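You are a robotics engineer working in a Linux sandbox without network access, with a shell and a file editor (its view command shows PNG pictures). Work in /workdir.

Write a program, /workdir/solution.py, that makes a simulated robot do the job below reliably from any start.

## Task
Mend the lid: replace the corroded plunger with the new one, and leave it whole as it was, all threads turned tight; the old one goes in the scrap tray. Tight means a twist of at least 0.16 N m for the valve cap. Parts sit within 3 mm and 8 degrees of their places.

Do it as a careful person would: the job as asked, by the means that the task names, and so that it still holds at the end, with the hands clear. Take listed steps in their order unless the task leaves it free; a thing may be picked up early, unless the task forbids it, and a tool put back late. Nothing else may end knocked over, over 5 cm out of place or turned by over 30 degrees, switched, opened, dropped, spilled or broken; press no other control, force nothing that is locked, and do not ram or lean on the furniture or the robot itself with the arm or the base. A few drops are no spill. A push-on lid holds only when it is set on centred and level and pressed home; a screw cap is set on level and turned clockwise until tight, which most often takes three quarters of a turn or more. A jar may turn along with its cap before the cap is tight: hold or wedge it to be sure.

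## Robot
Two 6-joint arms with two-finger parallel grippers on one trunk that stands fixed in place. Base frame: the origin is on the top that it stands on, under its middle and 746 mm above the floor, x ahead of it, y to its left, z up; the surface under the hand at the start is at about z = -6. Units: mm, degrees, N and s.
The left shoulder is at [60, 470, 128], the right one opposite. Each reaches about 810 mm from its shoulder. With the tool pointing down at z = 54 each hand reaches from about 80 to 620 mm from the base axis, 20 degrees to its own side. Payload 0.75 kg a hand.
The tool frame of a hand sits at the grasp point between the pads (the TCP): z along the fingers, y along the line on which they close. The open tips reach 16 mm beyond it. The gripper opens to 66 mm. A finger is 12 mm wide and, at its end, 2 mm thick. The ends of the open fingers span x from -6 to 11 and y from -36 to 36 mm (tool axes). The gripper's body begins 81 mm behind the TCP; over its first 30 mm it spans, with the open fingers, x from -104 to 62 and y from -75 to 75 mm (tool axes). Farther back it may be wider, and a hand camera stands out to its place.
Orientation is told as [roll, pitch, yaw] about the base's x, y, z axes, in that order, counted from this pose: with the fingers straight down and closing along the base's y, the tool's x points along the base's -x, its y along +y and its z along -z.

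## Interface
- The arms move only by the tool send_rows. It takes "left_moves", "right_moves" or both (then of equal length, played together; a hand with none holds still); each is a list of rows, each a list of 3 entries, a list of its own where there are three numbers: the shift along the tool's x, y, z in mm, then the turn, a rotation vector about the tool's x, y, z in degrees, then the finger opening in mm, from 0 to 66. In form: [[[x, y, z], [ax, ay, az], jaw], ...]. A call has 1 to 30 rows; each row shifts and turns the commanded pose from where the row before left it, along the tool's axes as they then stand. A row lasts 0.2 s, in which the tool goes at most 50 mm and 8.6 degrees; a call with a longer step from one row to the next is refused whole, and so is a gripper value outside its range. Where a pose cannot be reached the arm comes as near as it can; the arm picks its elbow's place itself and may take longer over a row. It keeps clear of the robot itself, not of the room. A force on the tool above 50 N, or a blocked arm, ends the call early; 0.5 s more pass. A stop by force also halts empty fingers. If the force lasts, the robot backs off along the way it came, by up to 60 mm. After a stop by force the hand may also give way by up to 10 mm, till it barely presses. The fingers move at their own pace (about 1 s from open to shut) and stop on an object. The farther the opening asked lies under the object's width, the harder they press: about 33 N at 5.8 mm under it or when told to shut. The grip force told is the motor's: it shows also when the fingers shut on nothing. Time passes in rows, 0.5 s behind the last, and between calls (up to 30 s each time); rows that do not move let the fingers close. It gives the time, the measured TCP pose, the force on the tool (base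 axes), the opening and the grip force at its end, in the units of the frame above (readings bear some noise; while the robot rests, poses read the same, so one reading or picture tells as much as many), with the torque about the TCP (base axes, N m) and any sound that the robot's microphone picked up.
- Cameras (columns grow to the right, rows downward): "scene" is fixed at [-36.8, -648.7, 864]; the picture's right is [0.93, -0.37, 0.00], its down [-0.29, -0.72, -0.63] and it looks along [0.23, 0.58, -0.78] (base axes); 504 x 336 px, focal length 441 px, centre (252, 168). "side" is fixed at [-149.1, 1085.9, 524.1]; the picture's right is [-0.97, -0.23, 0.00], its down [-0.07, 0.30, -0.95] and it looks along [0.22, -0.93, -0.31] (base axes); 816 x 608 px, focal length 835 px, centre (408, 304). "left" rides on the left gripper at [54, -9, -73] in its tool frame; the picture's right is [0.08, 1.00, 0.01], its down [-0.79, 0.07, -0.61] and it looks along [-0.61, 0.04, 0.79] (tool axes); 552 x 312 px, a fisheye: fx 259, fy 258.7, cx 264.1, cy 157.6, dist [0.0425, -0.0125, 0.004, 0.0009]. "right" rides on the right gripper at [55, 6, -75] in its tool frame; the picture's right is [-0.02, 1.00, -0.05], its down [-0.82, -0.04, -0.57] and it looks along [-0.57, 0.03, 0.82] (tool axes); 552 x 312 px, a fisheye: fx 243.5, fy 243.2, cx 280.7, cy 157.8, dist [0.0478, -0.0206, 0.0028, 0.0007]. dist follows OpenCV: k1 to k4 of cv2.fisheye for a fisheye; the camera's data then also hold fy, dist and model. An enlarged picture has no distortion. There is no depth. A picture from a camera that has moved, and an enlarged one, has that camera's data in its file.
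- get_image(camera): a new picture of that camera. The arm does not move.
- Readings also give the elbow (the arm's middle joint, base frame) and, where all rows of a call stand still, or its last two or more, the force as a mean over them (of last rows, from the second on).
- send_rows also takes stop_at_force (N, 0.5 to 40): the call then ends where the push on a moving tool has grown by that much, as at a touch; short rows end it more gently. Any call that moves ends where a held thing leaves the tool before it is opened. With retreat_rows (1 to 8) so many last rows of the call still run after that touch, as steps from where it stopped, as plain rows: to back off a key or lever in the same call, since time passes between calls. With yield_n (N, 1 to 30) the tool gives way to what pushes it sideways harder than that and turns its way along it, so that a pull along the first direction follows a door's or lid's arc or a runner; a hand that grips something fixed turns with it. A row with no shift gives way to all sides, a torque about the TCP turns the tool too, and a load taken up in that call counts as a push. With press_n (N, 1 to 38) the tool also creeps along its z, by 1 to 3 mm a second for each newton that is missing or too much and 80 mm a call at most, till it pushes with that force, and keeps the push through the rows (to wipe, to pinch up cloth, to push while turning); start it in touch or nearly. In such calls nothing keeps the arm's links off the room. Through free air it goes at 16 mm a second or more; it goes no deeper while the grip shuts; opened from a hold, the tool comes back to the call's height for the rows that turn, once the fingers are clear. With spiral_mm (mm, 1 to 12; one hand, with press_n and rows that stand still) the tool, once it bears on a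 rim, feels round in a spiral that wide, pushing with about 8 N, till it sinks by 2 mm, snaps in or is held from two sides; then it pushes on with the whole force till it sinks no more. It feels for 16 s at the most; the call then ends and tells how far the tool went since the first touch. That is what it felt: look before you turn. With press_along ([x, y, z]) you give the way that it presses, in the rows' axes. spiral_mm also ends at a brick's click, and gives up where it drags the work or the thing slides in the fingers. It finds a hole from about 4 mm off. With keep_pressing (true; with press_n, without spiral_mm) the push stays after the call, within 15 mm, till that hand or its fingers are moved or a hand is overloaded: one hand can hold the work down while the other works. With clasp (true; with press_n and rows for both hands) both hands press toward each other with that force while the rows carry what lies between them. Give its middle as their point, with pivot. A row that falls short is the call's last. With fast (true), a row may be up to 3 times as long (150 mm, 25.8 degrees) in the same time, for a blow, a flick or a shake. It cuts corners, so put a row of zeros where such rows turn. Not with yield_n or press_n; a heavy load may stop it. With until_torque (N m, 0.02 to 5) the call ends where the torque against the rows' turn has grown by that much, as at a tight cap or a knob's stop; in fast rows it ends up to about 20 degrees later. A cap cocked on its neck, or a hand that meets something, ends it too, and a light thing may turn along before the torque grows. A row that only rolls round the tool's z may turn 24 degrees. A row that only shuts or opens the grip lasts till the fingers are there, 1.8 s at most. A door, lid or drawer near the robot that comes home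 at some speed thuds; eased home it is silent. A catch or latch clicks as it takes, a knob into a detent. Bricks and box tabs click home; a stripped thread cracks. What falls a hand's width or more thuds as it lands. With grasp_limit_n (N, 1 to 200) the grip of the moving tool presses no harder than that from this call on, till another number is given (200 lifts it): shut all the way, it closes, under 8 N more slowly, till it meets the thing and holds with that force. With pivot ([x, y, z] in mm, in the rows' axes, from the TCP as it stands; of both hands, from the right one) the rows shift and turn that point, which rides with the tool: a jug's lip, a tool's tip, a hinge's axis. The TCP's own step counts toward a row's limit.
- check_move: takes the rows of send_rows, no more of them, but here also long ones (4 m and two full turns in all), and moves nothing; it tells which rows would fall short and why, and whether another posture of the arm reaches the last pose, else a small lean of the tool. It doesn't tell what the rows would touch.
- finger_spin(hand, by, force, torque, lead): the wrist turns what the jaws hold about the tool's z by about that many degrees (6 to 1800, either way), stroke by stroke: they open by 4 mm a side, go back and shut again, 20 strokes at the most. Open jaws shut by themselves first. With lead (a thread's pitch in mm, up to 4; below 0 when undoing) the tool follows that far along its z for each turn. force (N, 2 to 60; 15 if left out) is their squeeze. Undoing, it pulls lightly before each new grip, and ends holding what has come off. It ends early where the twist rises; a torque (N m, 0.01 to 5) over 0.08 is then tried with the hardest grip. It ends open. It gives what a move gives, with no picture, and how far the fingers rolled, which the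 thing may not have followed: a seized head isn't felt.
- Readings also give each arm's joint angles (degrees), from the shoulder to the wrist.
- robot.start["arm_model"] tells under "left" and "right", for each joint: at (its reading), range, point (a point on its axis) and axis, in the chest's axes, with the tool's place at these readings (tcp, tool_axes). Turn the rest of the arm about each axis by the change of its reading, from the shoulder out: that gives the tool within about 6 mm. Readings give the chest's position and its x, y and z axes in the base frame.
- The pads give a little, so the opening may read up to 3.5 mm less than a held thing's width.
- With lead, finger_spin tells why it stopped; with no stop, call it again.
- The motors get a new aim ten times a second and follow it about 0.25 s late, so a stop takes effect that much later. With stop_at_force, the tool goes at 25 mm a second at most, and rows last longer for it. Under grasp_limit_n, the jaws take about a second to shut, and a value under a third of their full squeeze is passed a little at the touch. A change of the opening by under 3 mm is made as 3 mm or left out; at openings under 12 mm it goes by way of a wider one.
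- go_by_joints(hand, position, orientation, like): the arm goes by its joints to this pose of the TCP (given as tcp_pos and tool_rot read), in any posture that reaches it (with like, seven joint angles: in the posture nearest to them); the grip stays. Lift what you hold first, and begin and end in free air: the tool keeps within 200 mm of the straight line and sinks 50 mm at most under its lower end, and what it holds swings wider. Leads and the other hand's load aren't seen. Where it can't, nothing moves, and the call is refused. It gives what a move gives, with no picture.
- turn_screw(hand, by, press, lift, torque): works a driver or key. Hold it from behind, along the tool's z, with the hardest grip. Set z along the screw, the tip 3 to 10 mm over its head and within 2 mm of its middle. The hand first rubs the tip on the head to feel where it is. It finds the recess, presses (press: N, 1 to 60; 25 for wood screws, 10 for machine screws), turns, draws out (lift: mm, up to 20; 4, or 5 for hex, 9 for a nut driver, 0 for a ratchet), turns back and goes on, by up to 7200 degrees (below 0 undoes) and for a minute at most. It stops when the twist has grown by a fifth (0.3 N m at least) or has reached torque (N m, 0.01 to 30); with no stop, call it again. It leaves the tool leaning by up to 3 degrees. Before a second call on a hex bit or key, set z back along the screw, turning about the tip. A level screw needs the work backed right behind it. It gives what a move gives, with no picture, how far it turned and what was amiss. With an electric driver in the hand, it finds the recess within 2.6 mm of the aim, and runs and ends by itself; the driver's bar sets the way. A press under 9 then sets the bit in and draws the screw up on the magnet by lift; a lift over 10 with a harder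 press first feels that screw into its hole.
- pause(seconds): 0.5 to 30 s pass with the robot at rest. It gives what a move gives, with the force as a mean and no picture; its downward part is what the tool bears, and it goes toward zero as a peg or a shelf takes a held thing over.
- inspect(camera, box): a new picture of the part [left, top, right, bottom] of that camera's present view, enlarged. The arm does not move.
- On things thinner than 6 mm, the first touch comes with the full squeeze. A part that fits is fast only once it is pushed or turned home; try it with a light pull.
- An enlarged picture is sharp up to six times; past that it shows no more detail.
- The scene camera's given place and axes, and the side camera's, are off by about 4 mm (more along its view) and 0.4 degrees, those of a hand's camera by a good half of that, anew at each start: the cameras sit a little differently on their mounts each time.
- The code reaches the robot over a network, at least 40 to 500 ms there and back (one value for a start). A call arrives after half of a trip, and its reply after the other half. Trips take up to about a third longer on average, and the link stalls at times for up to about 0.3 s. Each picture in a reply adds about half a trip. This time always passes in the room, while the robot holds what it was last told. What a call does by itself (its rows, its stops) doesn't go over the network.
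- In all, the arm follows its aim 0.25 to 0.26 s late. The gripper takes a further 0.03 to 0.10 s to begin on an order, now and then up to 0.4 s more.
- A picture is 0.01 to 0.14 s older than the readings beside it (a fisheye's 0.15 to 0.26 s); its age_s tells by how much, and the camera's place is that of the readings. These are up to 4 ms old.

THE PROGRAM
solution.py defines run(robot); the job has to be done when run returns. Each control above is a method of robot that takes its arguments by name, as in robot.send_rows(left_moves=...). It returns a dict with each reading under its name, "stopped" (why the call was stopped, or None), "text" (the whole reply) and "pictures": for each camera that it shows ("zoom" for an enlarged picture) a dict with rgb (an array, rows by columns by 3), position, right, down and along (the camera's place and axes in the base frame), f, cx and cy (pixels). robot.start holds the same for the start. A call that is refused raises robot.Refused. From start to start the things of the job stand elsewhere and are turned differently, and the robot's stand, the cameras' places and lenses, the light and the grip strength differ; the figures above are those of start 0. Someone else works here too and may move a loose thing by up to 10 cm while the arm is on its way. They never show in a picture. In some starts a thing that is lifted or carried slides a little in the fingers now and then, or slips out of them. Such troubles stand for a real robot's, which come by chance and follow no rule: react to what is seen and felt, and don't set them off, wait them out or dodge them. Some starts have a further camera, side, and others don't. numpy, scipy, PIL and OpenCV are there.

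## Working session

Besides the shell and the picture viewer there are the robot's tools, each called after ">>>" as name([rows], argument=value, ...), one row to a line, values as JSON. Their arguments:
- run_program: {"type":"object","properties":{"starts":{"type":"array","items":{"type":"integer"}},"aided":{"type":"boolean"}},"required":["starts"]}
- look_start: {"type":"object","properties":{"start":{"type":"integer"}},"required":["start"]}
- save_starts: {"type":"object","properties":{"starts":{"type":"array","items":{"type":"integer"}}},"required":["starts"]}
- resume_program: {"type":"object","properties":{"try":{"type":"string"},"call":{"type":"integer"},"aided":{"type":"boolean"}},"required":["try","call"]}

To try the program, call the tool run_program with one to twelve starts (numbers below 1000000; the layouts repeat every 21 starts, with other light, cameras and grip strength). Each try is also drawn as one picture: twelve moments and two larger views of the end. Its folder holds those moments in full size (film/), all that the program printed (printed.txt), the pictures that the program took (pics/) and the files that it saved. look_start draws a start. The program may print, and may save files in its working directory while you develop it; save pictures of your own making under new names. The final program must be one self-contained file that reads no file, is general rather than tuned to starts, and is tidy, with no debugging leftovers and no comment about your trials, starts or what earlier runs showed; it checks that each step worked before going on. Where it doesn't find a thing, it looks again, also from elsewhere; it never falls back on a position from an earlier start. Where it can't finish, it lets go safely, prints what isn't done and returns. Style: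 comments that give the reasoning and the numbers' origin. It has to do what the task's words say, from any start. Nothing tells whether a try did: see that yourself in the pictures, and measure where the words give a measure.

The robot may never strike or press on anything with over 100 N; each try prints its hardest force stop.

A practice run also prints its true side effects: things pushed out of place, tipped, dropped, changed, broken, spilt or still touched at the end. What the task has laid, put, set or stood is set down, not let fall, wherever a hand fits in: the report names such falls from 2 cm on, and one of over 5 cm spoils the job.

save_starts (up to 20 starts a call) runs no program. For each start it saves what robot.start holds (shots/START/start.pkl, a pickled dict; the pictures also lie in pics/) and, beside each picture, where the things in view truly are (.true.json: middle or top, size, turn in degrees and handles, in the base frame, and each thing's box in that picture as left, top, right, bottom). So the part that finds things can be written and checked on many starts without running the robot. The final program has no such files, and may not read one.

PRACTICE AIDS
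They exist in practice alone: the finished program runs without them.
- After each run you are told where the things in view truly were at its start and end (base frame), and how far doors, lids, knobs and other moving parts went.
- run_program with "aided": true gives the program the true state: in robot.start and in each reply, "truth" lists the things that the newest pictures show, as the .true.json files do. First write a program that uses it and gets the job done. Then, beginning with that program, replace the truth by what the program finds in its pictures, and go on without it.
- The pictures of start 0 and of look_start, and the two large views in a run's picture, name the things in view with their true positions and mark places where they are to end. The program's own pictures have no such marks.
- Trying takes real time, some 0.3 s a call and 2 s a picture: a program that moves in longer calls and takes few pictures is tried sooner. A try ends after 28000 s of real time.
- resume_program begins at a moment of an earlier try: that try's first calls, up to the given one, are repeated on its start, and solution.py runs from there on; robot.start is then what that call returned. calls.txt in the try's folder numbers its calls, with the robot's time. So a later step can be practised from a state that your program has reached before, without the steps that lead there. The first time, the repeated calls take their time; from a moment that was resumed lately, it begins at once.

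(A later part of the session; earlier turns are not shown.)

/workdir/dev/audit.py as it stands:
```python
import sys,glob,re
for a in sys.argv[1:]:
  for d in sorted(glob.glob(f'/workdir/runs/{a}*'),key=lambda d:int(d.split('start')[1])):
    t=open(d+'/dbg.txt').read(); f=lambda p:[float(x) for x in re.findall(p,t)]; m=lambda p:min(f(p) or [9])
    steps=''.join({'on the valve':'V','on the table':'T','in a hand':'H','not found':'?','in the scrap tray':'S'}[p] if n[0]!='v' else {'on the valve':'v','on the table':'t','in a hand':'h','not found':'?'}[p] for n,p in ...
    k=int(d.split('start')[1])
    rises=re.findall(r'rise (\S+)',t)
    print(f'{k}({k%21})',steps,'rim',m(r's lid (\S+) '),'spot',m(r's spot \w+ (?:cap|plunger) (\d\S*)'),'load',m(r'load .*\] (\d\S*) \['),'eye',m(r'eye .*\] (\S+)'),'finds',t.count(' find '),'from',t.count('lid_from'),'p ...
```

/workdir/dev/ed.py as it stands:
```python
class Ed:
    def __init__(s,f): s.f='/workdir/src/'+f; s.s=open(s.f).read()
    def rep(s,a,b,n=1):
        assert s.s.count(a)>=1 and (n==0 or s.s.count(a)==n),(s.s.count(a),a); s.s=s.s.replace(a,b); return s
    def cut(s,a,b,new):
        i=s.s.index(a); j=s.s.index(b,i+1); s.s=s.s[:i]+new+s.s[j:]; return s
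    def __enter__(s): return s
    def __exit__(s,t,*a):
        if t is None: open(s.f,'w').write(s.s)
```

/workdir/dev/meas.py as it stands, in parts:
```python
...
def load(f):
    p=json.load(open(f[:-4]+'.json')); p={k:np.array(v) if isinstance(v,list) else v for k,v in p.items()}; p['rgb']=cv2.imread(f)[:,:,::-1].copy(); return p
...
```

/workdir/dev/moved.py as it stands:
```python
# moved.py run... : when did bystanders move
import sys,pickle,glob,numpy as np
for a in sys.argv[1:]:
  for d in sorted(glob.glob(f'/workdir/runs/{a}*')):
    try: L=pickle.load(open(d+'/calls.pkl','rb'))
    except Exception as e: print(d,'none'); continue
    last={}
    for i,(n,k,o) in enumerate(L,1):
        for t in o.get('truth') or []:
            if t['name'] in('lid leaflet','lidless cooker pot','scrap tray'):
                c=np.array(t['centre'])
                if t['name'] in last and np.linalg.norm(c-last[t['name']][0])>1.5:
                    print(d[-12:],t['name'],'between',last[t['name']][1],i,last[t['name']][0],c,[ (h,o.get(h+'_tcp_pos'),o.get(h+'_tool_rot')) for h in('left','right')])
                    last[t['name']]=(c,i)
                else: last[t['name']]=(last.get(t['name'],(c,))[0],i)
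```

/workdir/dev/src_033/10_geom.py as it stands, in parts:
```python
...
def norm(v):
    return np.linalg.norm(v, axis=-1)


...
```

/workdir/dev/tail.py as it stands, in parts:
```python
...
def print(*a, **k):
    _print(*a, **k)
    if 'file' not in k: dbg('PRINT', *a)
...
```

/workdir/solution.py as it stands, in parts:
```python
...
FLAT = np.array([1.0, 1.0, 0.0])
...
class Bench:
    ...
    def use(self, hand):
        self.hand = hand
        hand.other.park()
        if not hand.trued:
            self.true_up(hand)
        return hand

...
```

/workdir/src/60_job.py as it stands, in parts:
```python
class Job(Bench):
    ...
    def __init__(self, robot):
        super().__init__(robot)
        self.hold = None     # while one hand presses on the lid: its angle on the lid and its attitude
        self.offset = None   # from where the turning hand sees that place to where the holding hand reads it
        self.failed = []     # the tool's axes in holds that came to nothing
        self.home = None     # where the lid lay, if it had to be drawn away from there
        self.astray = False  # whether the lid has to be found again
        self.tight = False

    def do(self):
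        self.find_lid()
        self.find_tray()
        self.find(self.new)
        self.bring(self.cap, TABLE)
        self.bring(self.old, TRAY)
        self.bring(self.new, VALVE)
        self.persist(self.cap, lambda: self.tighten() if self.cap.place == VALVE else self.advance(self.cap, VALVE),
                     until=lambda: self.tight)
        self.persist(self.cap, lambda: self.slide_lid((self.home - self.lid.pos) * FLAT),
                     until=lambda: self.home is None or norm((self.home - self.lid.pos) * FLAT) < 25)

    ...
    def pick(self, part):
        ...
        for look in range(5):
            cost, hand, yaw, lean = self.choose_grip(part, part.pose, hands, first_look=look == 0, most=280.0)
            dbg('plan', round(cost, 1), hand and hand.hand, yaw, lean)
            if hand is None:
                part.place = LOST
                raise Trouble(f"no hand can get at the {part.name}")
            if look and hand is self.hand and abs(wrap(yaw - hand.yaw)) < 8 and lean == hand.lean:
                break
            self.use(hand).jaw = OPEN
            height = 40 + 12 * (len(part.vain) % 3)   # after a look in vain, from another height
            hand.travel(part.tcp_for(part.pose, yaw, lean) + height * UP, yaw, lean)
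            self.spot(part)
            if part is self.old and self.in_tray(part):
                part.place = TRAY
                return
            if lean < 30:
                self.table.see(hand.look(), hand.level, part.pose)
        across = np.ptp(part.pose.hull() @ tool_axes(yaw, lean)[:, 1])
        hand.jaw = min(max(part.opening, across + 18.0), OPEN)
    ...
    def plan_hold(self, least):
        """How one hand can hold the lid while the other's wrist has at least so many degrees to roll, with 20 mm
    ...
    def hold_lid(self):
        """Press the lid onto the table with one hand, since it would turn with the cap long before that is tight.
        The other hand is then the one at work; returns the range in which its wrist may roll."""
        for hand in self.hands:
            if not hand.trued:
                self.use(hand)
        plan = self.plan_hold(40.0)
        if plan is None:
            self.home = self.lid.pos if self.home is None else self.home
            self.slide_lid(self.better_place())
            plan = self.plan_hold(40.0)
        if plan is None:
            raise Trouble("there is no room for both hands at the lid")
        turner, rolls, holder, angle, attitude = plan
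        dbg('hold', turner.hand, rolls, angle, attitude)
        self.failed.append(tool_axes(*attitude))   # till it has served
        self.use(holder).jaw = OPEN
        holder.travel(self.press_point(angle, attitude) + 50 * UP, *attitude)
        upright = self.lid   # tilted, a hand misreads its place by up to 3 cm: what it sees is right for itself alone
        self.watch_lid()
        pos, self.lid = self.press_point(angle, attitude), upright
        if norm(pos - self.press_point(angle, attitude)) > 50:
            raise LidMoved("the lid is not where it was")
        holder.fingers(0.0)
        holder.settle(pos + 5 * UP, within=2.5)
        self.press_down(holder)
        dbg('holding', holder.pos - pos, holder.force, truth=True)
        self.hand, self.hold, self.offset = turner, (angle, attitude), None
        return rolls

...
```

>>> run_program(starts=[59,67,69,71,73,74,75,80,81,84,89,93], aided=true)

```text
start 59: the program ran to its end; ended at 1009 s after 716 calls; force stops 0; side effects: none; picture: runs/036_start59/film.png
truly, at the start (base frame, mm): aluminium cooker lid middle [209.0, 17.0, 10.0], turned -38.0 degrees; vent weight middle [181.0, 38.0, 25.0], turned -38.0 degrees; new plunger middle [30.0, 105.0, 4.0], turned -35.0 degrees; valve cap middle [236.0, -5.0, 31.0], turned -38.0 degrees; corroded plunger middle [236.0, -5.0, 29.0], turned -38.0 degrees; scrap top [169.0, -190.0, -5.0], turned -73.0 degrees; lid leaflet middle [435.0, 173.0, 124.0], turned -74.0 degrees; lidless cooker pot middle [525.0, -375.0, 73.0], turned -1.0 degrees; scrap tray middle [169.0, -190.0, 3.0], turned -73.0 degrees
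truly, at the end (base frame, mm): aluminium cooker lid middle [208.0, 3.0, 10.0], turned -42.0 degrees; vent weight middle [182.0, 26.0, 25.0], turned -42.0 degrees; new plunger middle [234.0, -21.0, 29.0], turned -12.0 degrees; valve cap middle [234.0, -21.0, 31.0], turned 87.0 degrees; corroded plunger middle [177.0, -190.0, 8.0], turned -38.0 degrees; scrap top [169.0, -190.0, -5.0], turned -73.0 degrees; lidless cooker pot middle [525.0, -375.0, 73.0], turned -1.0 degrees; scrap tray middle [169.0, -190.0, 3.0], turned -73.0 degrees; lid leaflet middle [435.0, 173.0, 124.0], turned -74.0 degrees
Done: the new plunger is in, the valve cap is tight, and the corroded plunger is in the scrap tray.

start 67: the program ran to its end; ended at 802 s after 632 calls; force stops 0; side effects: none; picture: runs/036_start67/film.png
truly, at the start (base frame, mm): aluminium cooker lid middle [165.0, -47.0, 16.0], turned -127.0 degrees; vent weight middle [186.0, -20.0, 31.0], turned -127.0 degrees; new plunger middle [145.0, 274.0, 10.0], turned 168.0 degrees; valve cap middle [144.0, -75.0, 37.0], turned -65.0 degrees; scrap top [97.0, -249.0, 1.0], turned -96.0 degrees; lid leaflet middle [440.0, -63.0, 124.0], turned -108.0 degrees; lidless cooker pot middle [405.0, -527.0, 73.0], turned -74.0 degrees; scrap tray middle [97.0, -249.0, 8.0], turned -96.0 degrees
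truly, at the end (base frame, mm): aluminium cooker lid middle [165.0, -50.0, 16.0], turned -125.0 degrees; vent weight middle [185.0, -22.0, 31.0], turned -125.0 degrees; new plunger middle [146.0, -78.0, 35.0], turned -141.0 degrees; valve cap middle [145.0, -78.0, 37.0], turned -139.0 degrees; corroded plunger middle [101.0, -245.0, 14.0], turned -121.0 degrees; scrap top [97.0, -249.0, 1.0], turned -96.0 degrees; lidless cooker pot middle [405.0, -527.0, 73.0], turned -74.0 degrees; scrap tray middle [97.0, -249.0, 8.0], turned -96.0 degrees; lid leaflet middle [440.0, -63.0, 124.0], turned -108.0 degrees
Done: the new plunger is in, the valve cap is tight, and the corroded plunger is in the scrap tray.

start 69: the program ran to its end; ended at 768 s after 574 calls; force stops 0; side effects: none; picture: runs/036_start69/film.png
truly, at the start (base frame, mm): aluminium cooker lid middle [172.0, 63.0, 20.0], turned -80.0 degrees; vent weight middle [166.0, 100.0, 36.0], turned -80.0 degrees; new plunger middle [34.0, 163.0, 13.0], turned 103.0 degrees; valve cap middle [179.0, 27.0, 43.0], turned -172.0 degrees; scrap top [156.0, -189.0, 4.0], turned -90.0 degrees; lid leaflet middle [420.0, 64.0, 133.0], turned -87.0 degrees; lidless cooker pot middle [490.0, -281.0, 78.0], turned -27.0 degrees; scrap tray middle [156.0, -189.0, 11.0], turned -90.0 degrees
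truly, at the end (base frame, mm): aluminium cooker lid middle [173.0, 57.0, 20.0], turned -83.0 degrees; vent weight middle [168.0, 93.0, 36.0], turned -83.0 degrees; new plunger middle [178.0, 20.0, 40.0], turned 21.0 degrees; valve cap middle [177.0, 20.0, 42.0], turned -116.0 degrees; corroded plunger middle [158.0, -194.0, 17.0], turned -74.0 degrees; scrap top [156.0, -189.0, 4.0], turned -90.0 degrees; lidless cooker pot middle [490.0, -281.0, 78.0], turned -27.0 degrees; scrap tray middle [156.0, -189.0, 11.0], turned -90.0 degrees; lid leaflet middle [420.0, 64.0, 133.0], turned -87.0 degrees
Done: the new plunger is in, the valve cap is tight, and the corroded plunger is in the scrap tray.

start 71: the program ran to its end; ended at 819 s after 555 calls; force stops 0; side effects: none; picture: runs/036_start71/film.png
truly, at the start (base frame, mm): aluminium cooker lid middle [257.0, -102.0, 15.0], turned -96.0 degrees; vent weight middle [261.0, -66.0, 31.0], turned -96.0 degrees; new plunger middle [8.0, -142.0, 9.0], turned -121.0 degrees; valve cap middle [253.0, -139.0, 39.0], turned 103.0 degrees; scrap top [185.0, -261.0, -1.0], turned -84.0 degrees; lid leaflet middle [451.0, 40.0, 127.0], turned -87.0 degrees; scrap tray middle [185.0, -261.0, 6.0], turned -84.0 degrees; lidless cooker pot middle [513.0, -392.0, 68.0], turned -102.0 degrees
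truly, at the end (base frame, mm): aluminium cooker lid middle [257.0, -112.0, 15.0], turned -99.0 degrees; vent weight middle [263.0, -76.0, 31.0], turned -99.0 degrees; new plunger middle [251.0, -149.0, 36.0], turned -129.0 degrees; valve cap middle [251.0, -148.0, 38.0], turned 88.0 degrees; corroded plunger middle [188.0, -258.0, 13.0], turned -99.0 degrees; scrap top [185.0, -261.0, -1.0], turned -84.0 degrees; scrap tray middle [185.0, -261.0, 6.0], turned -84.0 degrees; lidless cooker pot middle [513.0, -392.0, 68.0], turned -102.0 degrees
Trying again: the left arm fell short
Done: the new plunger is in, the valve cap is tight, and the corroded plunger is in the scrap tray.

start 73: the program ran to its end; ended at 721 s after 566 calls; force stops 0; side effects: none; picture: runs/036_start73/film.png
truly, at the start (base frame, mm): aluminium cooker lid middle [199.0, -66.0, 19.0], turned -132.0 degrees; vent weight middle [222.0, -40.0, 33.0], turned -132.0 degrees; new plunger middle [256.0, 58.0, 12.0], turned 128.0 degrees; valve cap middle [176.0, -92.0, 40.0], turned 148.0 degrees; scrap top [133.0, -298.0, 4.0], turned -93.0 degrees; lid leaflet middle [454.0, -88.0, 122.0], turned -96.0 degrees; scrap tray middle [133.0, -298.0, 11.0], turned -93.0 degrees; lidless cooker pot middle [519.0, -485.0, 83.0], turned -86.0 degrees
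truly, at the end (base frame, mm): aluminium cooker lid middle [195.0, -62.0, 19.0], turned -136.0 degrees; vent weight middle [220.0, -38.0, 33.0], turned -136.0 degrees; new plunger middle [171.0, -86.0, 37.0], turned 129.0 degrees; valve cap middle [171.0, -86.0, 39.0], turned 8.0 degrees; corroded plunger middle [135.0, -300.0, 17.0], turned -122.0 degrees; scrap top [133.0, -298.0, 4.0], turned -93.0 degrees; scrap tray middle [133.0, -298.0, 11.0], turned -93.0 degrees; lidless cooker pot middle [519.0, -485.0, 83.0], turned -86.0 degrees; lid leaflet middle [454.0, -88.0, 122.0], turned -96.0 degrees
Done: the new plunger is in, the valve cap is tight, and the corroded plunger is in the scrap tray.

start 74: the program ran to its end; ended at 1141 s after 681 calls; force stops 0; side effects: none; picture: runs/036_start74/film.png
truly, at the start (base frame, mm): aluminium cooker lid middle [213.0, 19.0, 13.0], turned -136.0 degrees; vent weight middle [239.0, 45.0, 29.0], turned -136.0 degrees; new plunger middle [115.0, 149.0, 6.0], turned 97.0 degrees; valve cap middle [187.0, -6.0, 35.0], turned -8.0 degrees; scrap top [148.0, -198.0, -3.0], turned -96.0 degrees; lid leaflet middle [502.0, 103.0, 127.0], turned -83.0 degrees; scrap tray middle [148.0, -198.0, 4.0], turned -96.0 degrees; lidless cooker pot middle [486.0, -434.0, 70.0], turned -91.0 degrees
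truly, at the end (base frame, mm): aluminium cooker lid middle [210.0, 15.0, 13.0], turned -134.0 degrees; vent weight middle [235.0, 41.0, 29.0], turned -134.0 degrees; new plunger middle [185.0, -12.0, 33.0], turned -57.0 degrees; valve cap middle [184.0, -12.0, 35.0], turned 76.0 degrees; corroded plunger middle [146.0, -202.0, 11.0], turned -136.0 degrees; scrap top [148.0, -198.0, -3.0], turned -96.0 degrees; lidless cooker pot middle [486.0, -434.0, 70.0], turned -91.0 degrees; scrap tray middle [148.0, -198.0, 4.0], turned -96.0 degrees; lid leaflet middle [502.0, 103.0, 127.0], turned -83.0 degrees
Trying again: the new plunger is not where it was
Done: the new plunger is in, the valve cap is tight, and the corroded plunger is in the scrap tray.

start 75: the program ran to its end; ended at 844 s after 574 calls; force stops 0; side effects: none; picture: runs/036_start75/film.png
truly, at the start (base frame, mm): aluminium cooker lid middle [125.0, -152.0, 16.0], turned -85.0 degrees; vent weight middle [122.0, -117.0, 31.0], turned -85.0 degrees; new plunger middle [108.0, 214.0, 12.0], turned -92.0 degrees; valve cap middle [128.0, -188.0, 37.0], turned -85.0 degrees; scrap top [179.0, -324.0, 0.0], turned -94.0 degrees; scrap tray middle [179.0, -324.0, 7.0], turned -94.0 degrees; lidless cooker pot middle [506.0, -524.0, 77.0], turned -69.0 degrees
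truly, at the end (base frame, mm): aluminium cooker lid middle [126.0, -159.0, 16.0], turned -80.0 degrees; vent weight middle [121.0, -124.0, 31.0], turned -81.0 degrees; new plunger middle [132.0, -193.0, 35.0], turned 8.0 degrees; valve cap middle [132.0, -194.0, 37.0], turned 64.0 degrees; corroded plunger middle [180.0, -325.0, 14.0], turned -133.0 degrees; scrap top [179.0, -324.0, 0.0], turned -94.0 degrees; scrap tray middle [179.0, -324.0, 7.0], turned -94.0 degrees; lidless cooker pot middle [506.0, -524.0, 77.0], turned -69.0 degrees
Done: the new plunger is in, the valve cap is tight, and the corroded plunger is in the scrap tray.

start 80: the program ran to its end; ended at 1051 s after 743 calls; force stops 0; side effects: none; picture: runs/036_start80/film.png
truly, at the start (base frame, mm): aluminium cooker lid middle [209.0, 17.0, 10.0], turned -38.0 degrees; vent weight middle [181.0, 38.0, 25.0], turned -38.0 degrees; new plunger middle [30.0, 105.0, 4.0], turned -35.0 degrees; valve cap middle [236.0, -5.0, 31.0], turned -38.0 degrees; scrap top [169.0, -190.0, -5.0], turned -73.0 degrees; lid leaflet middle [435.0, 173.0, 124.0], turned -74.0 degrees; lidless cooker pot middle [525.0, -375.0, 73.0], turned -1.0 degrees; scrap tray middle [169.0, -190.0, 3.0], turned -73.0 degrees
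truly, at the end (base frame, mm): aluminium cooker lid middle [220.0, -18.0, 10.0], turned -33.0 degrees; vent weight middle [190.0, 1.0, 25.0], turned -33.0 degrees; new plunger middle [249.0, -38.0, 29.0], turned -80.0 degrees; valve cap middle [249.0, -38.0, 31.0], turned 82.0 degrees; corroded plunger middle [177.0, -193.0, 8.0], turned -37.0 degrees; scrap top [169.0, -190.0, -5.0], turned -73.0 degrees; scrap tray middle [169.0, -190.0, 3.0], turned -73.0 degrees; lidless cooker pot middle [525.0, -375.0, 73.0], turned -1.0 degrees; lid leaflet middle [435.0, 173.0, 124.0], turned -74.0 degrees
Done: the new plunger is in, the valve cap is tight, and the corroded plunger is in the scrap tray.

start 81: the program ran to its end; ended at 1206 s after 789 calls; force stops 0; side effects: none; picture: runs/036_start81/film.png
truly, at the start (base frame, mm): aluminium cooker lid middle [145.0, 98.0, 12.0], turned -104.0 degrees; vent weight middle [153.0, 132.0, 27.0], turned -104.0 degrees; new plunger middle [18.0, 136.0, 5.0], turned 161.0 degrees; valve cap middle [136.0, 65.0, 33.0], turned 27.0 degrees; scrap top [91.0, -180.0, -4.0], turned -94.0 degrees; lid leaflet middle [366.0, 78.0, 121.0], turned -94.0 degrees; scrap tray middle [91.0, -180.0, 3.0], turned -94.0 degrees; lidless cooker pot middle [427.0, -386.0, 73.0], turned -106.0 degrees
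truly, at the end (base frame, mm): aluminium cooker lid middle [141.0, 83.0, 12.0], turned -112.0 degrees; vent weight middle [154.0, 116.0, 27.0], turned -112.0 degrees; new plunger middle [128.0, 51.0, 31.0], turned -134.0 degrees; valve cap middle [128.0, 51.0, 33.0], turned -118.0 degrees; corroded plunger middle [90.0, -192.0, 9.0], turned -106.0 degrees; scrap top [91.0, -180.0, -4.0], turned -94.0 degrees; lidless cooker pot middle [427.0, -386.0, 73.0], turned -106.0 degrees; scrap tray middle [91.0, -180.0, 3.0], turned -94.0 degrees; lid leaflet middle [366.0, 78.0, 121.0], turned -94.0 degrees
Trying again: the valve cap is not where it was
Trying again: the right arm fell short
Done: the new plunger is in, the valve cap is tight, and the corroded plunger is in the scrap tray.

start 84: the program ran to its end; ended at 814 s after 661 calls; force stops 0; side effects: none; picture: runs/036_start84/film.png
truly, at the start (base frame, mm): aluminium cooker lid middle [164.0, -56.0, 12.0], turned -86.0 degrees; vent weight middle [162.0, -23.0, 27.0], turned -86.0 degrees; new plunger middle [42.0, 125.0, 6.0], turned -52.0 degrees; valve cap middle [167.0, -90.0, 33.0], turned -86.0 degrees; scrap top [50.0, -191.0, -2.0], turned -105.0 degrees; lid leaflet middle [440.0, 32.0, 118.0], turned -95.0 degrees; lidless cooker pot middle [359.0, -479.0, 77.0], turned -134.0 degrees; scrap tray middle [50.0, -191.0, 5.0], turned -105.0 degrees
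truly, at the end (base frame, mm): aluminium cooker lid middle [151.0, -66.0, 12.0], turned -84.0 degrees; vent weight middle [148.0, -33.0, 27.0], turned -84.0 degrees; new plunger middle [153.0, -100.0, 31.0], turned -31.0 degrees; valve cap middle [154.0, -100.0, 33.0], turned 115.0 degrees; corroded plunger middle [52.0, -187.0, 10.0], turned -79.0 degrees; scrap top [50.0, -191.0, -2.0], turned -105.0 degrees; lidless cooker pot middle [359.0, -479.0, 77.0], turned -134.0 degrees; scrap tray middle [50.0, -191.0, 5.0], turned -105.0 degrees
Done: the new plunger is in, the valve cap is tight, and the corroded plunger is in the scrap tray.

start 89: the program ran to its end; ended at 861 s after 590 calls; force stops 0; side effects: none; picture: runs/036_start89/film.png
truly, at the start (base frame, mm): aluminium cooker lid middle [185.0, -20.0, 20.0], turned -52.0 degrees; vent weight middle [162.0, 11.0, 37.0], turned -52.0 degrees; new plunger middle [37.0, 203.0, 13.0], turned 3.0 degrees; valve cap middle [209.0, -51.0, 45.0], turned -123.0 degrees; scrap top [137.0, -199.0, 3.0], turned -92.0 degrees; lid leaflet middle [447.0, -33.0, 126.0], turned -100.0 degrees; lidless cooker pot middle [454.0, -377.0, 72.0], turned -69.0 degrees; scrap tray middle [137.0, -199.0, 10.0], turned -92.0 degrees
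truly, at the end (base frame, mm): aluminium cooker lid middle [186.0, -29.0, 20.0], turned -55.0 degrees; vent weight middle [164.0, 4.0, 37.0], turned -55.0 degrees; new plunger middle [209.0, -60.0, 41.0], turned -49.0 degrees; valve cap middle [209.0, -60.0, 43.0], turned -17.0 degrees; corroded plunger middle [143.0, -199.0, 17.0], turned -64.0 degrees; scrap top [137.0, -199.0, 3.0], turned -92.0 degrees; lidless cooker pot middle [454.0, -377.0, 72.0], turned -69.0 degrees; scrap tray middle [137.0, -199.0, 10.0], turned -92.0 degrees
Trying again: the valve cap is not where it was
Done: the new plunger is in, the valve cap is tight, and the corroded plunger is in the scrap tray.

start 93: the program ran to its end; ended at 1007 s after 656 calls; force stops 0; side effects: none; picture: runs/036_start93/film.png
truly, at the start (base frame, mm): aluminium cooker lid middle [132.0, 182.0, 18.0], turned -69.0 degrees; vent weight middle [118.0, 218.0, 34.0], turned -69.0 degrees; new plunger middle [14.0, 322.0, 11.0], turned 72.0 degrees; valve cap middle [146.0, 146.0, 41.0], turned -69.0 degrees; scrap top [217.0, 10.0, 0.0], turned -81.0 degrees; scrap tray middle [217.0, 10.0, 7.0], turned -81.0 degrees; lid leaflet middle [387.0, 246.0, 137.0], turned -76.0 degrees; lidless cooker pot middle [494.0, -342.0, 76.0], turned -125.0 degrees
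truly, at the end (base frame, mm): aluminium cooker lid middle [134.0, 181.0, 18.0], turned -73.0 degrees; vent weight middle [123.0, 218.0, 34.0], turned -73.0 degrees; new plunger middle [145.0, 144.0, 39.0], turned 25.0 degrees; valve cap middle [145.0, 144.0, 41.0], turned 147.0 degrees; corroded plunger middle [226.0, 14.0, 14.0], turned -69.0 degrees; scrap top [217.0, 10.0, 0.0], turned -81.0 degrees; lid leaflet middle [387.0, 246.0, 137.0], turned -76.0 degrees; lidless cooker pot middle [494.0, -342.0, 76.0], turned -125.0 degrees
Trying again: the valve cap is not where it was
Done: the new plunger is in, the valve cap is tight, and the corroded plunger is in the scrap tray.
```

```bash
cd /workdir; python dev/audit.py 036; python dev/moved.py 036 | cut -c1-150
```

```text
59(17) vhtVHSTHVthvvv rim 0.64 spot 0.74 load 0.81 eye 0.77 finds 4 from 5 plan 5.9 down [13.4, -0.8, 4.8] end rise ['0.7']  
67(4) vhtVHSTHVthvvv rim 0.76 spot 0.77 load 0.77 eye 0.87 finds 1 from 5 plan 1.6 down [-0.3, 4.7] end rise ['0.7']  
69(6) vhtVHSTHVthvvv rim 0.71 spot 0.75 load 0.76 eye 0.87 finds 1 from 5 plan 4.4 down [-0.8, 4.8] end rise ['0.0']  
71(8) vvhtVHSTHVthvvv rim 0.53 spot 0.77 load 0.71 eye 0.87 finds 1 from 5 plan 4.4 down [-0.6, 2.8] end rise ['-0.7']  !!
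73(10) vhtVHSTHVthvvv rim 0.61 spot 0.6 load 0.81 eye 0.9 finds 1 from 5 plan 3.0 down [-0.1, 3.6] end rise ['1.4']  
74(11) vhtVHST?THTHVthvvv rim 0.76 spot 0.0 load 0.68 eye 0.88 finds 4 from 5 plan 4.4 down [-0.6, 3.4] end rise ['0.7']  
75(12) vhtVHSTHTHVthvvv rim 0.78 spot 0.56 load 0.65 eye 0.93 finds 3 from 5 plan 30.2 down [-1.2, 3.3] end rise ['0.0']  
80(17) vhtVHSTHTHTHVthvvv rim 0.7 spot 0.44 load 0.73 eye 0.77 finds 1 from 5 plan 15.2 down [-0.6, 4.4] end rise ['0.0']  
81(18) vhtVHSTHVt?tthththvvv rim 0.77 spot 0.0 load 0.37 eye 0.9 finds 2 from 5 plan 61.6 down [-0.4, 19.3, 4.8] end rise ['0.7']  !!
84(0) vhtVHSTHTHVthvvv rim 0.65 spot 0.79 load 0.77 eye 0.94 finds 4 from 5 plan 41.1 down [-0.6, 3.5] end rise ['0.7']  
89(5) vhtVHSTHVt?thvvv rim 0.72 spot 0.0 load 0.66 eye 0.93 finds 2 from 5 plan 4.8 down [-1.1, 4.9] end rise ['0.0']  
93(9) vhtVHSTHTHVt?ththvvvv rim 0.61 spot 0.0 load 0.7 eye 0.9 finds 3 from 5 plan 27.0 down [-0.6, 4.1] end rise ['-0.7']  
```

```bash
cd /workdir && grep -B4 -A5 '!!' runs/036_start71/dbg.txt | cut -c1-260; echo; grep -B7 -A12 '!!' runs/036_start81/dbg.txt | grep -v " fine " | cut -c1-260; echo; grep -o "^[0-9]* [0-9]*s [a-z]* \|L\[[^]]*\] y[-0-9]*" runs/036_start80/dbg.txt | tr '\n' ' ' | grep -o "[0-9]* [0-9]*s [a-z]*  L\[[^]]*\] y[-0-9]*" | awk '{printf "%s %s %s; ",$1,$3,$4}'
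```

```text
51 75s lid 0.85 0.71 valve [ 242.  -148.6   43.1] yaw -97.5 rise 0.0 
66 95s holding [-0.9 -0.9  4. ] [-0.9  2.7 14.5]   T: L[257,-103,15] y-96 t0 C[253,-140,39] y103 t0
71 104s lid 0.84 0.79 valve [ 260.6 -139.9   36.2] yaw -93.6 rise 0.0   T: O[253,-140,35] y-96 t0
71 104s round [-0.2 -1.  30.5] 
78 113s !! left hand out of reach, approached as far as the arm can: row 3 (row 3: the arm would meet the robot's body; short by 3.0 mm and 0.0 degrees) 
78 113s PRINT Trying again: the left arm fell short 
94 145s == valve cap on the valve 
94 145s hold right (np.float64(-20.0), np.float64(150.0)) 225 (np.float64(-130.5221270940893), 0.0, 45.0) 
98 155s lid 0.56 0.7 valve [ 240.5 -150.1   43.3] yaw -97.5 rise -0.7   T: O[253,-140,36] y-96 t0
113 176s holding [ 1.2 -1.4  4.1] [-0.5  2.1 11.3] 

295 469s plan 51.8 right 301.98 -20.0 
300 481s spot valve cap 0.63 [ 37.2 -62.4  11.9] [0.8 0.5 0. ] level -2.3 
301 481s plan 54.3 right 304.27 -20.0 
303 484s spot valve cap 0.67 [ 38.1 -62.3  12.1] [0.8 0.5 0. ] level -2.3 
309 493s settle [1.6 0.7 0.7] 
311 495s !! right hand out of reach, approached as far as the arm can: row 1 (row 1: the arm would meet the robot's body; short by 3.0 mm and 0.0 degrees) 
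311 495s PRINT Trying again: the right arm fell short 
313 499s == valve cap on the table 
313 499s plan 61.6 right 304.54 -20.0 
315 501s spot valve cap 0.67 [ 37.6 -62.4  12.1] [0.8 0.5 0. ] level -2.3 
316 501s plan 55.3 right 304.06 -20.0 
318 505s spot valve cap 0.7 [ 38.2 -62.6  12.1] [0.8 0.5 0. ] level -2.3 
331 523s grip 31.1 32.4 [  2.9 -28.9   4.7] [-0.  1. -0.] 
333 525s load [  2.9 -28.9   4.7] -> [ -1.4 -28.3   9.7] [-0.3 57.3] 0.38 [0.2 0.3 0.3 0.3 0.3 0.3 0.3 0.3 0.3 0.2 0.2] 
333 525s == valve cap in a hand 
333 525s spot for valve cap 2.04 (array([135. , -47.5,  20.3]), 226.41711594261412) 0.0 

28 trued L[209,17,10]; 64 holding L[208,10,10]; 82 lid L[207,10,10]; 86 stroke L[207,9,10]; 108 stroke L[206,9,10]; 122 stroke L[205,8,10]; 136 stroke L[205,8,10]; 169 touch L[205,9,10]; 195 lift L[206,8,10]; 201 tray L[208,7,10]; 380 down L[209,5,10]; 447 down L[210,5,10]; 488 holding L[212,-2,10]; 527 turn L[210,-7,10]; 562 turn L[218,-8,10]; 566 lid L[218,-8,10]; 592 turn L[217,-10,10]; 676 turn L[218,-12,10]; 680 lid L[219,-15,10]; 719 felt L[220,-18,10]; 
```

```bash
cd /workdir && cat > dev/n9.py <<'EOF'
import pickle,glob,numpy as np
n=0
for d in sorted(glob.glob('runs/0[23]*')):
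    try: L=pickle.load(open(d+'/calls.pkl','rb'))
    except: continue
    T={}; n+=1
    for i,(nm,k,o) in enumerate(L,1):
        for t in o.get('truth') or []:
            if 'centre' not in t: continue
            c=np.array(t['centre'],float); p=T.get(t['name'])
            if 'left_tcp_pos' in o: H=[np.array(o[h+'_tcp_pos']) for h in('left','right')]; W=[o[h+'_gripper_width'] for h in('left','right')]
            else: continue
            if p is not None and np.linalg.norm(c-p[0])>18 and abs(c[2]-p[0][2])<12 and min(W)>30 and min(p[2])>30 and i-p[1]<12:
                print(d[5:],i,t['name'],p[0].astype(int),c.astype(int),'hand dist',[int(np.linalg.norm(h-p[0])) for h in H])
            T[t['name']]=(c,i,W)
print(n)
EOF
python dev/n9.py | cut -c1-130
```

```text
020_start2 718 vent weight [216 123  30] [209 109  41] hand dist [369, 111]
020_start2 728 vent weight [219 -23 186] [ 239 -492  194] hand dist [447, 403]
020_start2 744 vent weight [ 160 -348   15] [  -1 -332    4] hand dist [523, 257]
020_start2 744 valve cap [ 236 -315   13] [ 229 -344   14] hand dist [502, 257]
026_start3 252 new plunger [ 91 174   6] [ 49 255   0] hand dist [58, 656]
026_start5 198 new plunger [ 37 203  13] [-32 165   6] hand dist [54, 695]
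027_start5 207 new plunger [ 37 203  13] [ 75 254   6] hand dist [54, 699]
030_start0 446 new plunger [264   3   6] [293 -52   0] hand dist [477, 59]
031_start27 221 new plunger [ 34 163  13] [127 193   7] hand dist [57, 659]
031_start32 311 valve cap [ 267 -105   10] [ 244 -182   10] hand dist [576, 59]
032_start25 266 new plunger [145 274  10] [165 337   4] hand dist [56, 737]
032_start33 272 new plunger [221 -66  10] [150 -33   4] hand dist [543, 39]
034_start49 436 valve cap [263 -72  17] [ 314 -148   17] hand dist [541, 57]
035_start58 224 new plunger [266 307   7] [248 253   0] hand dist [59, 769]
035_start63 283 new plunger [265  23   6] [331  60   0] hand dist [462, 58]
035_start67 237 new plunger [145 274  10] [194 328   4] hand dist [57, 738]
036_start74 227 new plunger [115 149   6] [ 51 133   0] hand dist [61, 628]
036_start80 227 new plunger [ 30 105   4] [71 70  6] hand dist [62, 614]
036_start81 285 valve cap [118 -27   8] [ 45 -69   6] hand dist [65, 477]
036_start81 336 valve cap [ 65 -69  99] [106 -98  98] hand dist [537, 36]
036_start81 337 valve cap [106 -98  98] [135 -70  94] hand dist [552, 39]
036_start81 338 valve cap [135 -70  94] [145 -55  91] hand dist [521, 23]
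036_start89 289 valve cap [ 243 -148   16] [ 212 -183   16] hand dist [612, 58]
036_start93 301 valve cap [104 -60  14] [ 40 -95  14] hand dist [85, 454]
036_start93 302 valve cap [ 40 -95  14] [  18 -107   14] hand dist [91, 452]
99
```

```bash
cd /workdir && cat > /tmp/p6.py <<'EOF'
exec(open('/workdir/dev/ed.py').read())
with Ed('60_job.py') as e:
    e.rep("        self.home = None     # where the lid lay, if it had to be drawn away from there\n","        self.home = None     # where the lid lay before the hands touched it\n")
    e.rep('''                     until=lambda: self.home is None or norm((self.home - self.lid.pos) * FLAT) < 25)''',
          '''                     until=lambda: norm((self.home - self.lid.pos) * FLAT) < 32)''')
    e.rep('''            self.home = self.lid.pos if self.home is None else self.home
''','')
    e.rep('''                self.use(hand)
        plan = self.plan_hold(40.0)''','''                self.use(hand)
                self.home = self.lid.pos
        plan = self.plan_hold(40.0)''')
EOF
python /tmp/p6.py; dev/build.sh final; python -m pyflakes solution.py 2>&1 | head; grep -n "dbg\|truth\|trial\|start [0-9]" solution.py | head; awk 'length>125' solution.py | wc -l; python - <<'EOF'
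import re,ast
s=open('/workdir/solution.py').read()
names={n.name for n in ast.walk(ast.parse(s)) if isinstance(n,(ast.FunctionDef,ast.ClassDef))}|set(re.findall(r'self\.(\w+) =',s))|set(re.findall(r'\b([A-Z_]{3,})\b',s))
print([n for n in names if len(re.findall(r'\b'+n+r'\b',s))<2])
EOF
```

```text
1688 solution.py
python3.13: No module named pyflakes
5
['run', 'MORPH_OPEN', '__add__', 'RETR_EXTERNAL', 'BORDER_REPLICATE', 'INTER_CUBIC', 'CHAIN_APPROX_NONE']
```

```bash
cd /workdir && cat > /tmp/p7.py <<'EOF'
exec(open('/workdir/dev/ed.py').read())
with Ed('60_job.py') as e:
    e.rep('''                self.use(hand)
                self.home = self.lid.pos
''','''                self.use(hand)
        if self.home is None:
            self.home = self.lid.pos
''')
EOF
python /tmp/p7.py; dev/build.sh final; awk 'length>122' solution.py; dev/build.sh
```

```text
1689 solution.py
        q = self.posture(pos, axes, np.array([self.sign * self.azimuth(wrist), 20, 90, 0, 70, self.sign * self.roll(pos, yaw)]))
        yaw, lean, bank = (old if new is None else new for old, new in zip((self.yaw, self.lean, self.bank), (yaw, lean, bank)))
    return np.array([[x, side * y, TIP - back] for x, y in ((front, outer), (front, inner), (rear, inner), (rear, outer))])
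    half += [(0, 55, -95, 22), (-80, 14, -102, 26), (52, 0, -80, 12), (0, 0, -125, 32), (0, 0, -165, 32), (0, 0, -205, 40)]
            score, pose = self.held.nudged(0, [0, swing, 0], middle).search(view, grid((6, 0.6), (1.2, 0.6), (8, 0.8)), 0.5)
        bare = (np.ptp(off, axis=-1) < 0.2) & (-0.7 < light) & (light < 0.45) & (edge < 0.03 + 2 * np.median(edge[sample]))
        heights = self.hand.level + np.array([0, 6, -6, 12, -12])   # the height that the arm reads changes with its posture
                    found += [pair for pair in sight(view, part, self.lid.scale, MIDDLE, HALF) if self.may_be(part, pair[1])]
        levels = hand.level + floor + np.array([0, -8, 8] if abs(hand.lean) > 10 else [0])   # leaning, it misreads its height
        score, pose = best(pair for z in levels for pair in sight(view, part, self.lid.scale, point * FLAT + z * UP, (50, 50)))
        return self.easiest_yaw(part, pos, lambda yaw: 5 * abs(heading(yaw) @ across) + abs(self.hand.roll(pos, yaw)) / 40)
                cramp = self.crowding(None, pos, *attitude) if axes[1, 2] * holder.sign > 0 else np.inf   # on its own side
                    worth = abs(wrap(angle)) - 10 * cramp - 80 * sum(abs(axes - other).max() < 0.25 for other in self.failed)
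        if not self.check_valve(self.cap) or self.cap.rise > 3.6:   # off its thread it stands 5 high; the camera errs by up to 3
1770 solution.py
```

>>> run_program(starts=[20,40,41,61,62,82], aided=true)

```text
start 20: the program ran to its end; ended at 955 s after 684 calls; force stops 0; side effects: none; picture: runs/037_start20/film.png
truly, at the start (base frame, mm): aluminium cooker lid middle [46.0, 147.0, 15.0], turned -85.0 degrees; vent weight middle [43.0, 185.0, 31.0], turned -85.0 degrees; new plunger middle [165.0, 145.0, 8.0], turned 27.0 degrees; valve cap middle [49.0, 109.0, 38.0], turned 15.0 degrees; scrap top [148.0, -8.0, -3.0], turned -153.0 degrees; lidless cooker pot middle [405.0, -372.0, 67.0], turned -20.0 degrees
truly, at the end (base frame, mm): aluminium cooker lid middle [45.0, 144.0, 15.0], turned -84.0 degrees; vent weight middle [41.0, 182.0, 31.0], turned -84.0 degrees; new plunger middle [50.0, 107.0, 35.0], turned 14.0 degrees; valve cap middle [49.0, 107.0, 38.0], turned -51.0 degrees; corroded plunger middle [141.0, -10.0, 12.0], turned -85.0 degrees; scrap top [148.0, -8.0, -3.0], turned -153.0 degrees; lidless cooker pot middle [405.0, -372.0, 67.0], turned -20.0 degrees; lid leaflet middle [414.0, 73.0, 120.0], turned -94.0 degrees
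Trying again: the right arm fell short
Trying again: the right arm fell short
Done: the new plunger is in, the valve cap is tight, and the corroded plunger is in the scrap tray.

start 40: the program ran to its end; ended at 766 s after 532 calls; force stops 0; side effects: none; picture: runs/037_start40/film.png
truly, at the start (base frame, mm): aluminium cooker lid middle [142.0, 56.0, 20.0], turned -78.0 degrees; vent weight middle [134.0, 93.0, 36.0], turned -78.0 degrees; new plunger middle [169.0, -63.0, 13.0], turned 160.0 degrees; valve cap middle [150.0, 20.0, 44.0], turned -178.0 degrees; scrap top [133.0, -202.0, 3.0], turned -78.0 degrees; lid leaflet middle [374.0, 102.0, 136.0], turned -77.0 degrees; scrap tray middle [133.0, -202.0, 10.0], turned -78.0 degrees; lidless cooker pot middle [518.0, -339.0, 74.0], turned -100.0 degrees
truly, at the end (base frame, mm): aluminium cooker lid middle [141.0, 47.0, 20.0], turned -83.0 degrees; vent weight middle [136.0, 85.0, 36.0], turned -83.0 degrees; new plunger middle [146.0, 11.0, 41.0], turned 152.0 degrees; valve cap middle [146.0, 10.0, 43.0], turned -133.0 degrees; corroded plunger middle [134.0, -189.0, 17.0], turned -81.0 degrees; scrap top [133.0, -202.0, 3.0], turned -78.0 degrees; lidless cooker pot middle [518.0, -339.0, 74.0], turned -100.0 degrees; scrap tray middle [133.0, -202.0, 10.0], turned -78.0 degrees; lid leaflet middle [374.0, 102.0, 136.0], turned -77.0 degrees
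Done: the new plunger is in, the valve cap is tight, and the corroded plunger is in the scrap tray.

start 41: the program ran to its end; ended at 1062 s after 746 calls; force stops 0; side effects: none; picture: runs/037_start41/film.png
truly, at the start (base frame, mm): aluminium cooker lid middle [46.0, 147.0, 15.0], turned -85.0 degrees; vent weight middle [43.0, 185.0, 31.0], turned -85.0 degrees; new plunger middle [165.0, 145.0, 8.0], turned 27.0 degrees; valve cap middle [49.0, 109.0, 38.0], turned 15.0 degrees; scrap top [148.0, -8.0, -3.0], turned -153.0 degrees; lidless cooker pot middle [405.0, -372.0, 67.0], turned -20.0 degrees; lid leaflet middle [414.0, 73.0, 120.0], turned -94.0 degrees
truly, at the end (base frame, mm): aluminium cooker lid middle [66.0, 120.0, 15.0], turned -83.0 degrees; vent weight middle [62.0, 157.0, 31.0], turned -83.0 degrees; new plunger middle [70.0, 83.0, 35.0], turned 48.0 degrees; valve cap middle [71.0, 82.0, 38.0], turned 82.0 degrees; corroded plunger middle [153.0, -10.0, 12.0], turned -84.0 degrees; scrap top [148.0, -8.0, -3.0], turned -153.0 degrees; lidless cooker pot middle [405.0, -372.0, 67.0], turned -20.0 degrees; lid leaflet middle [414.0, 73.0, 120.0], turned -94.0 degrees
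Trying again: the right arm fell short
Trying again: the right arm fell short
Trying again: stopped in row 11 (right hand): the held thing left the tool; the commanded pose is now the measured one
Trying again: stopped in row 6 (right hand): the held thing left the tool; the commanded pose is now the measured one
Done: the new plunger is in, the valve cap is tight, and the corroded plunger is in the scrap tray.

start 61: the program ran to its end; ended at 742 s after 542 calls; force stops 0; side effects: none; picture: runs/037_start61/film.png
truly, at the start (base frame, mm): aluminium cooker lid middle [142.0, 56.0, 20.0], turned -78.0 degrees; vent weight middle [134.0, 93.0, 36.0], turned -78.0 degrees; new plunger middle [169.0, -63.0, 13.0], turned 160.0 degrees; valve cap middle [150.0, 20.0, 44.0], turned -178.0 degrees; scrap top [133.0, -202.0, 3.0], turned -78.0 degrees; lid leaflet middle [374.0, 102.0, 136.0], turned -77.0 degrees; scrap tray middle [133.0, -202.0, 10.0], turned -78.0 degrees; lidless cooker pot middle [518.0, -339.0, 74.0], turned -100.0 degrees
truly, at the end (base frame, mm): aluminium cooker lid middle [140.0, 53.0, 20.0], turned -81.0 degrees; vent weight middle [134.0, 90.0, 36.0], turned -81.0 degrees; new plunger middle [146.0, 15.0, 41.0], turned 142.0 degrees; valve cap middle [146.0, 15.0, 43.0], turned -84.0 degrees; corroded plunger middle [140.0, -212.0, 17.0], turned -96.0 degrees; scrap top [133.0, -202.0, 3.0], turned -78.0 degrees; lidless cooker pot middle [518.0, -339.0, 74.0], turned -100.0 degrees; scrap tray middle [133.0, -202.0, 10.0], turned -78.0 degrees; lid leaflet middle [374.0, 102.0, 136.0], turned -77.0 degrees
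Done: the new plunger is in, the valve cap is tight, and the corroded plunger is in the scrap tray.

start 62: the program ran to its end; ended at 969 s after 631 calls; force stops 0; side effects: none; picture: runs/037_start62/film.png
truly, at the start (base frame, mm): aluminium cooker lid middle [46.0, 147.0, 15.0], turned -85.0 degrees; vent weight middle [43.0, 185.0, 31.0], turned -85.0 degrees; new plunger middle [165.0, 145.0, 8.0], turned 27.0 degrees; valve cap middle [49.0, 109.0, 38.0], turned 15.0 degrees; scrap top [148.0, -8.0, -3.0], turned -153.0 degrees; lidless cooker pot middle [405.0, -372.0, 67.0], turned -20.0 degrees
truly, at the end (base frame, mm): aluminium cooker lid middle [48.0, 143.0, 15.0], turned -89.0 degrees; vent weight middle [48.0, 181.0, 31.0], turned -90.0 degrees; new plunger middle [48.0, 105.0, 35.0], turned 26.0 degrees; valve cap middle [48.0, 105.0, 38.0], turned 83.0 degrees; corroded plunger middle [147.0, -6.0, 12.0], turned -97.0 degrees; scrap top [148.0, -8.0, -3.0], turned -153.0 degrees; lidless cooker pot middle [405.0, -372.0, 67.0], turned -20.0 degrees; lid leaflet middle [414.0, 73.0, 120.0], turned -94.0 degrees
Done: the new plunger is in, the valve cap is tight, and the corroded plunger is in the scrap tray.

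start 82: the simulator could not run this start; take another
```

```bash
cd /workdir; python dev/audit.py 037; python dev/moved.py 037 | cut -c1-150
```

```text
20(20) vhtVHSTHVthvvvvvv rim 0.74 spot 0.81 load 0.76 eye 0.78 finds 1 from 5 plan 1.5 down [-0.2, 4.7] end rise ['-0.7']  !!!!
40(19) vhtVHSTHVthvvv rim 0.71 spot 0.81 load 0.76 eye 0.88 finds 1 from 5 plan 3.9 down [-0.1, 3.6] end rise ['0.0']  
41(20) vvvh?tVHSTHVt?ththvvv rim 0.74 spot 0.32 load 0.84 eye 0.81 finds 4 from 5 plan 18.8 down [-0.2, 4.1] end rise ['1.4']  !!!!!!!!
61(19) vhtVHSTHVthvvv rim 0.76 spot 0.81 load 0.8 eye 0.88 finds 1 from 11 plan 47.4 down [0.0, 3.8] end rise ['0.7'] trayNone 
62(20) vhtVHSTHVthvvvv rim 0.75 spot 0.65 load 0.71 eye 0.84 finds 1 from 5 plan 3.3 down [-0.6, 3.3] end rise ['-0.7']  
```

```bash
cd /workdir && for s in 20 41; do grep -B2 -A0 '!!\| slide \| hold ' runs/037_start$s/dbg.txt | grep -v "^--\|==" | sed 's/np.float64//g; s/out of reach, approached as far as the arm can//; s/\[0\.[0-9] 0.*\] *$//' | cut -c1-190; echo; done; grep "tray\|lid_from\| plan " runs/037_start61/dbg.txt | cut -c1-120
```

```text
37 42s misfit 1.89 [-0.3 -0.8  0.2 -0.8  0.1 -1.  -0.9 -0.6 -0.4] 
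37 42s trued right [ 3.6  0.4 -1.8] 157.56 [ 46.  147.4  -5.9] 
40 51s slide [ 21.2 -21.2  -0. ] 
50 66s grip 28.8 28.86 [ 0.4 -0.9 33.6] [-0.  0. -1.] 
54 72s lid 0.84 0.8 valve [75.6 91.7 35.9] yaw -85.0 rise -0.7   T: L[65,128,15] y-83 t0 C[70,90,38] y15 t0 O[70,90,35] y-83 t0
54 72s hold right ((-20.0), (150.0)) 225 ((-167.93767810507387), -28.0, 28.0) 
356 472s lid 0.9 0.86 valve [70.4 88.1 37.6] yaw -81.9 rise 4.9 
356 472s hold right ((-150.0), (150.0)) 225 ((-209.14675150625965), -28.0, 28.0) 
365 495s lid 0.84 0.67 valve [69.8 79.7 39. ] yaw -85.0 rise 3.5 
377 509s holding [-0.7 -1.   4.3] [ 0.8  0.3 12.3]   T: L[64,121,15] y-83 t0 C[69,83,42] y-31 t0 N[68,83,35] y15 t0
391 530s !! right hand : row 2 (row 2: the arm would meet the robot's body; short by 4.0 mm and 0.0 degrees) 
391 530s PRINT Trying again: the right arm fell short 
406 564s hold right ((-150.0), (150.0)) 225 ((-209.14675150625965), -28.0, 28.0) 
441 618s lid 0.74 0.8 valve [69.4 86.8 37.9] yaw -81.2 rise 4.2 
441 618s round [-2.  -4.1 24.7] 
442 619s !! right hand : row 2 (row 2: the arm would meet the robot's body; short by 7.0 mm and 1.0 degrees) 
442 619s PRINT Trying again: the right arm fell short 
459 656s hold right ((-40.0), (150.0)) 225 ((-239.45685585969534), -28.0, -28.0) 
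666 927s slide [-22.1  31.1  -0. ] 

40 44s misfit 1.79 [ 0.  -0.5  0.1 -0.9  0.2 -0.8 -0.8 -0.9 -0.3] 
40 44s trued right [ 3.1  0.2 -2.6] 157.39 [ 44.8 146.8  -5.2]   T: O[49,109,35] y-85 t0
43 53s slide [ 21.2 -21.2  -0. ] 
54 68s grip 28.8 28.83 [-0.5  0.1 32.6] [-0.  0. -1.] 
58 74s lid 0.81 0.86 valve [75.8 91.5 35.7] yaw -84.2 rise -0.7   T: L[64,128,15] y-83 t0 C[69,91,38] y15 t0 O[69,91,35] y-83 t0
58 74s hold right ((-150.0), (150.0)) 225 ((-207.9547827444857), -28.0, 28.0) 
92 122s grip 28.2 28.57 [ 0.1  0.8 31.3] [-0. -0. -1.] 
93 123s break -0.08 [ 0.4 -8.2  0.7] 
94 128s !! right hand : row 22 (row 22: the arm would meet the robot's body; short by 0.0 mm and 4.0 degrees) 
94 128s PRINT Trying again: the right arm fell short 
111 166s hold right ((-150.0), (150.0)) 225 ((-209.21980031648548), -28.0, 28.0) 
141 213s grip 28.5 28.67 [ 0.7  0.6 34.3] [ 0. -0. -1.] 
142 214s break -0.09 [-2.2 13.7  0.8] 
143 219s !! right hand : row 22 (row 22: the arm would meet the robot's body; short by 0.0 mm and 3.0 degrees) 
143 219s PRINT Trying again: the right arm fell short 
160 257s hold right ((-40.0), (150.0)) 225 ((-239.25663169516883), -28.0, -28.0) 
264 434s spot for valve cap 4.65 (array([  64.8, -140.1,   27. ]), 59.114590257971344) 0.02 
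265 437s !! heard: thud / stopped in row 11 (right hand): the held thing left the tool; the commanded pose is now the measured one 
395 604s fine 0.83 [ 207.5 -305.4   11.8] [-0.8  0.6  0. ] 0.88 
410 622s grip 28.8 28.59 [-14.5   0.6  22.9] [ 0.6  0.  -0.8] 
411 624s !! stopped in row 6 (right hand): the held thing left the tool; the commanded pose is now the measured one 
540 788s lid 0.91 0.77 valve [71.1 87.5 37.7] yaw -80.2 rise 5.6 
540 788s hold right ((-40.0), (150.0)) 225 ((-239.2108615334148), -28.0, -28.0) 

12 16s lid_from 0.28 0.26 [  95.4 -292.5  -24.4] 1.0 
12 16s lid_from 0.23 0.33 [ 101.4 -284.1  -35.4] 1.0 
13 16s lid_from 0.31 0.14 [ 52.1  84.6 -28. ] 1.0 
13 16s lid_from 0.34 0.21 [ 52.4  87.  -30.5] 1.0 
14 16s lid_from 0.2 0.09 [337.5 326.5  49.1] 1.0 
14 16s lid_from 0.2 0.13 [325.3 304.4  59.7] 1.0 
16 16s lid_from 0.77 0.67 [115.7  74.   22.3] 1.0 
17 16s tray None 
18 16s tray [ 146.1 -225.3   -6. ] 
34 34s lid_from 0.84 0.79 [128.6  39.6   0.7] 1.07 
38 38s lid_from 0.87 0.75 [130.   45.7  -0.7] 1.07 
46 52s lid_from 0.97 0.86 [147.1  61.2  -2.2] 1.05 
50 57s lid_from 0.95 0.84 [142.   59.6  -3. ] 1.05 
196 297s tray [ 128.4 -208.2   -3.1]   T: L[143,52,20] y-78 t0 O[146,-229,89] y-111 t0
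199 300s tray [ 138.8 -210.9   -3.1]   T: O[130,-212,89] y-81 t0
217 319s in tray [ 134.8 -192.8   -3.1] [ 139.6 -210.1   15.2] 36 36 
217 319s == corroded plunger in the scrap tray 
217 319s plan 1.7 right 105.0 0.0 
222 325s plan 1.7 right 105.0 0.0 
270 379s plan 2.8 left 0.0 0.0 
277 393s plan 47.4 left 210.0 -20.0 
283 404s plan 12.4 left 180.0 0.0 
289 411s plan 10.5 left 180.0 0.0 
537 732s PRINT Done: the new plunger is in, the valve cap is tight, and the corroded plunger is in the scrap tray. 
```

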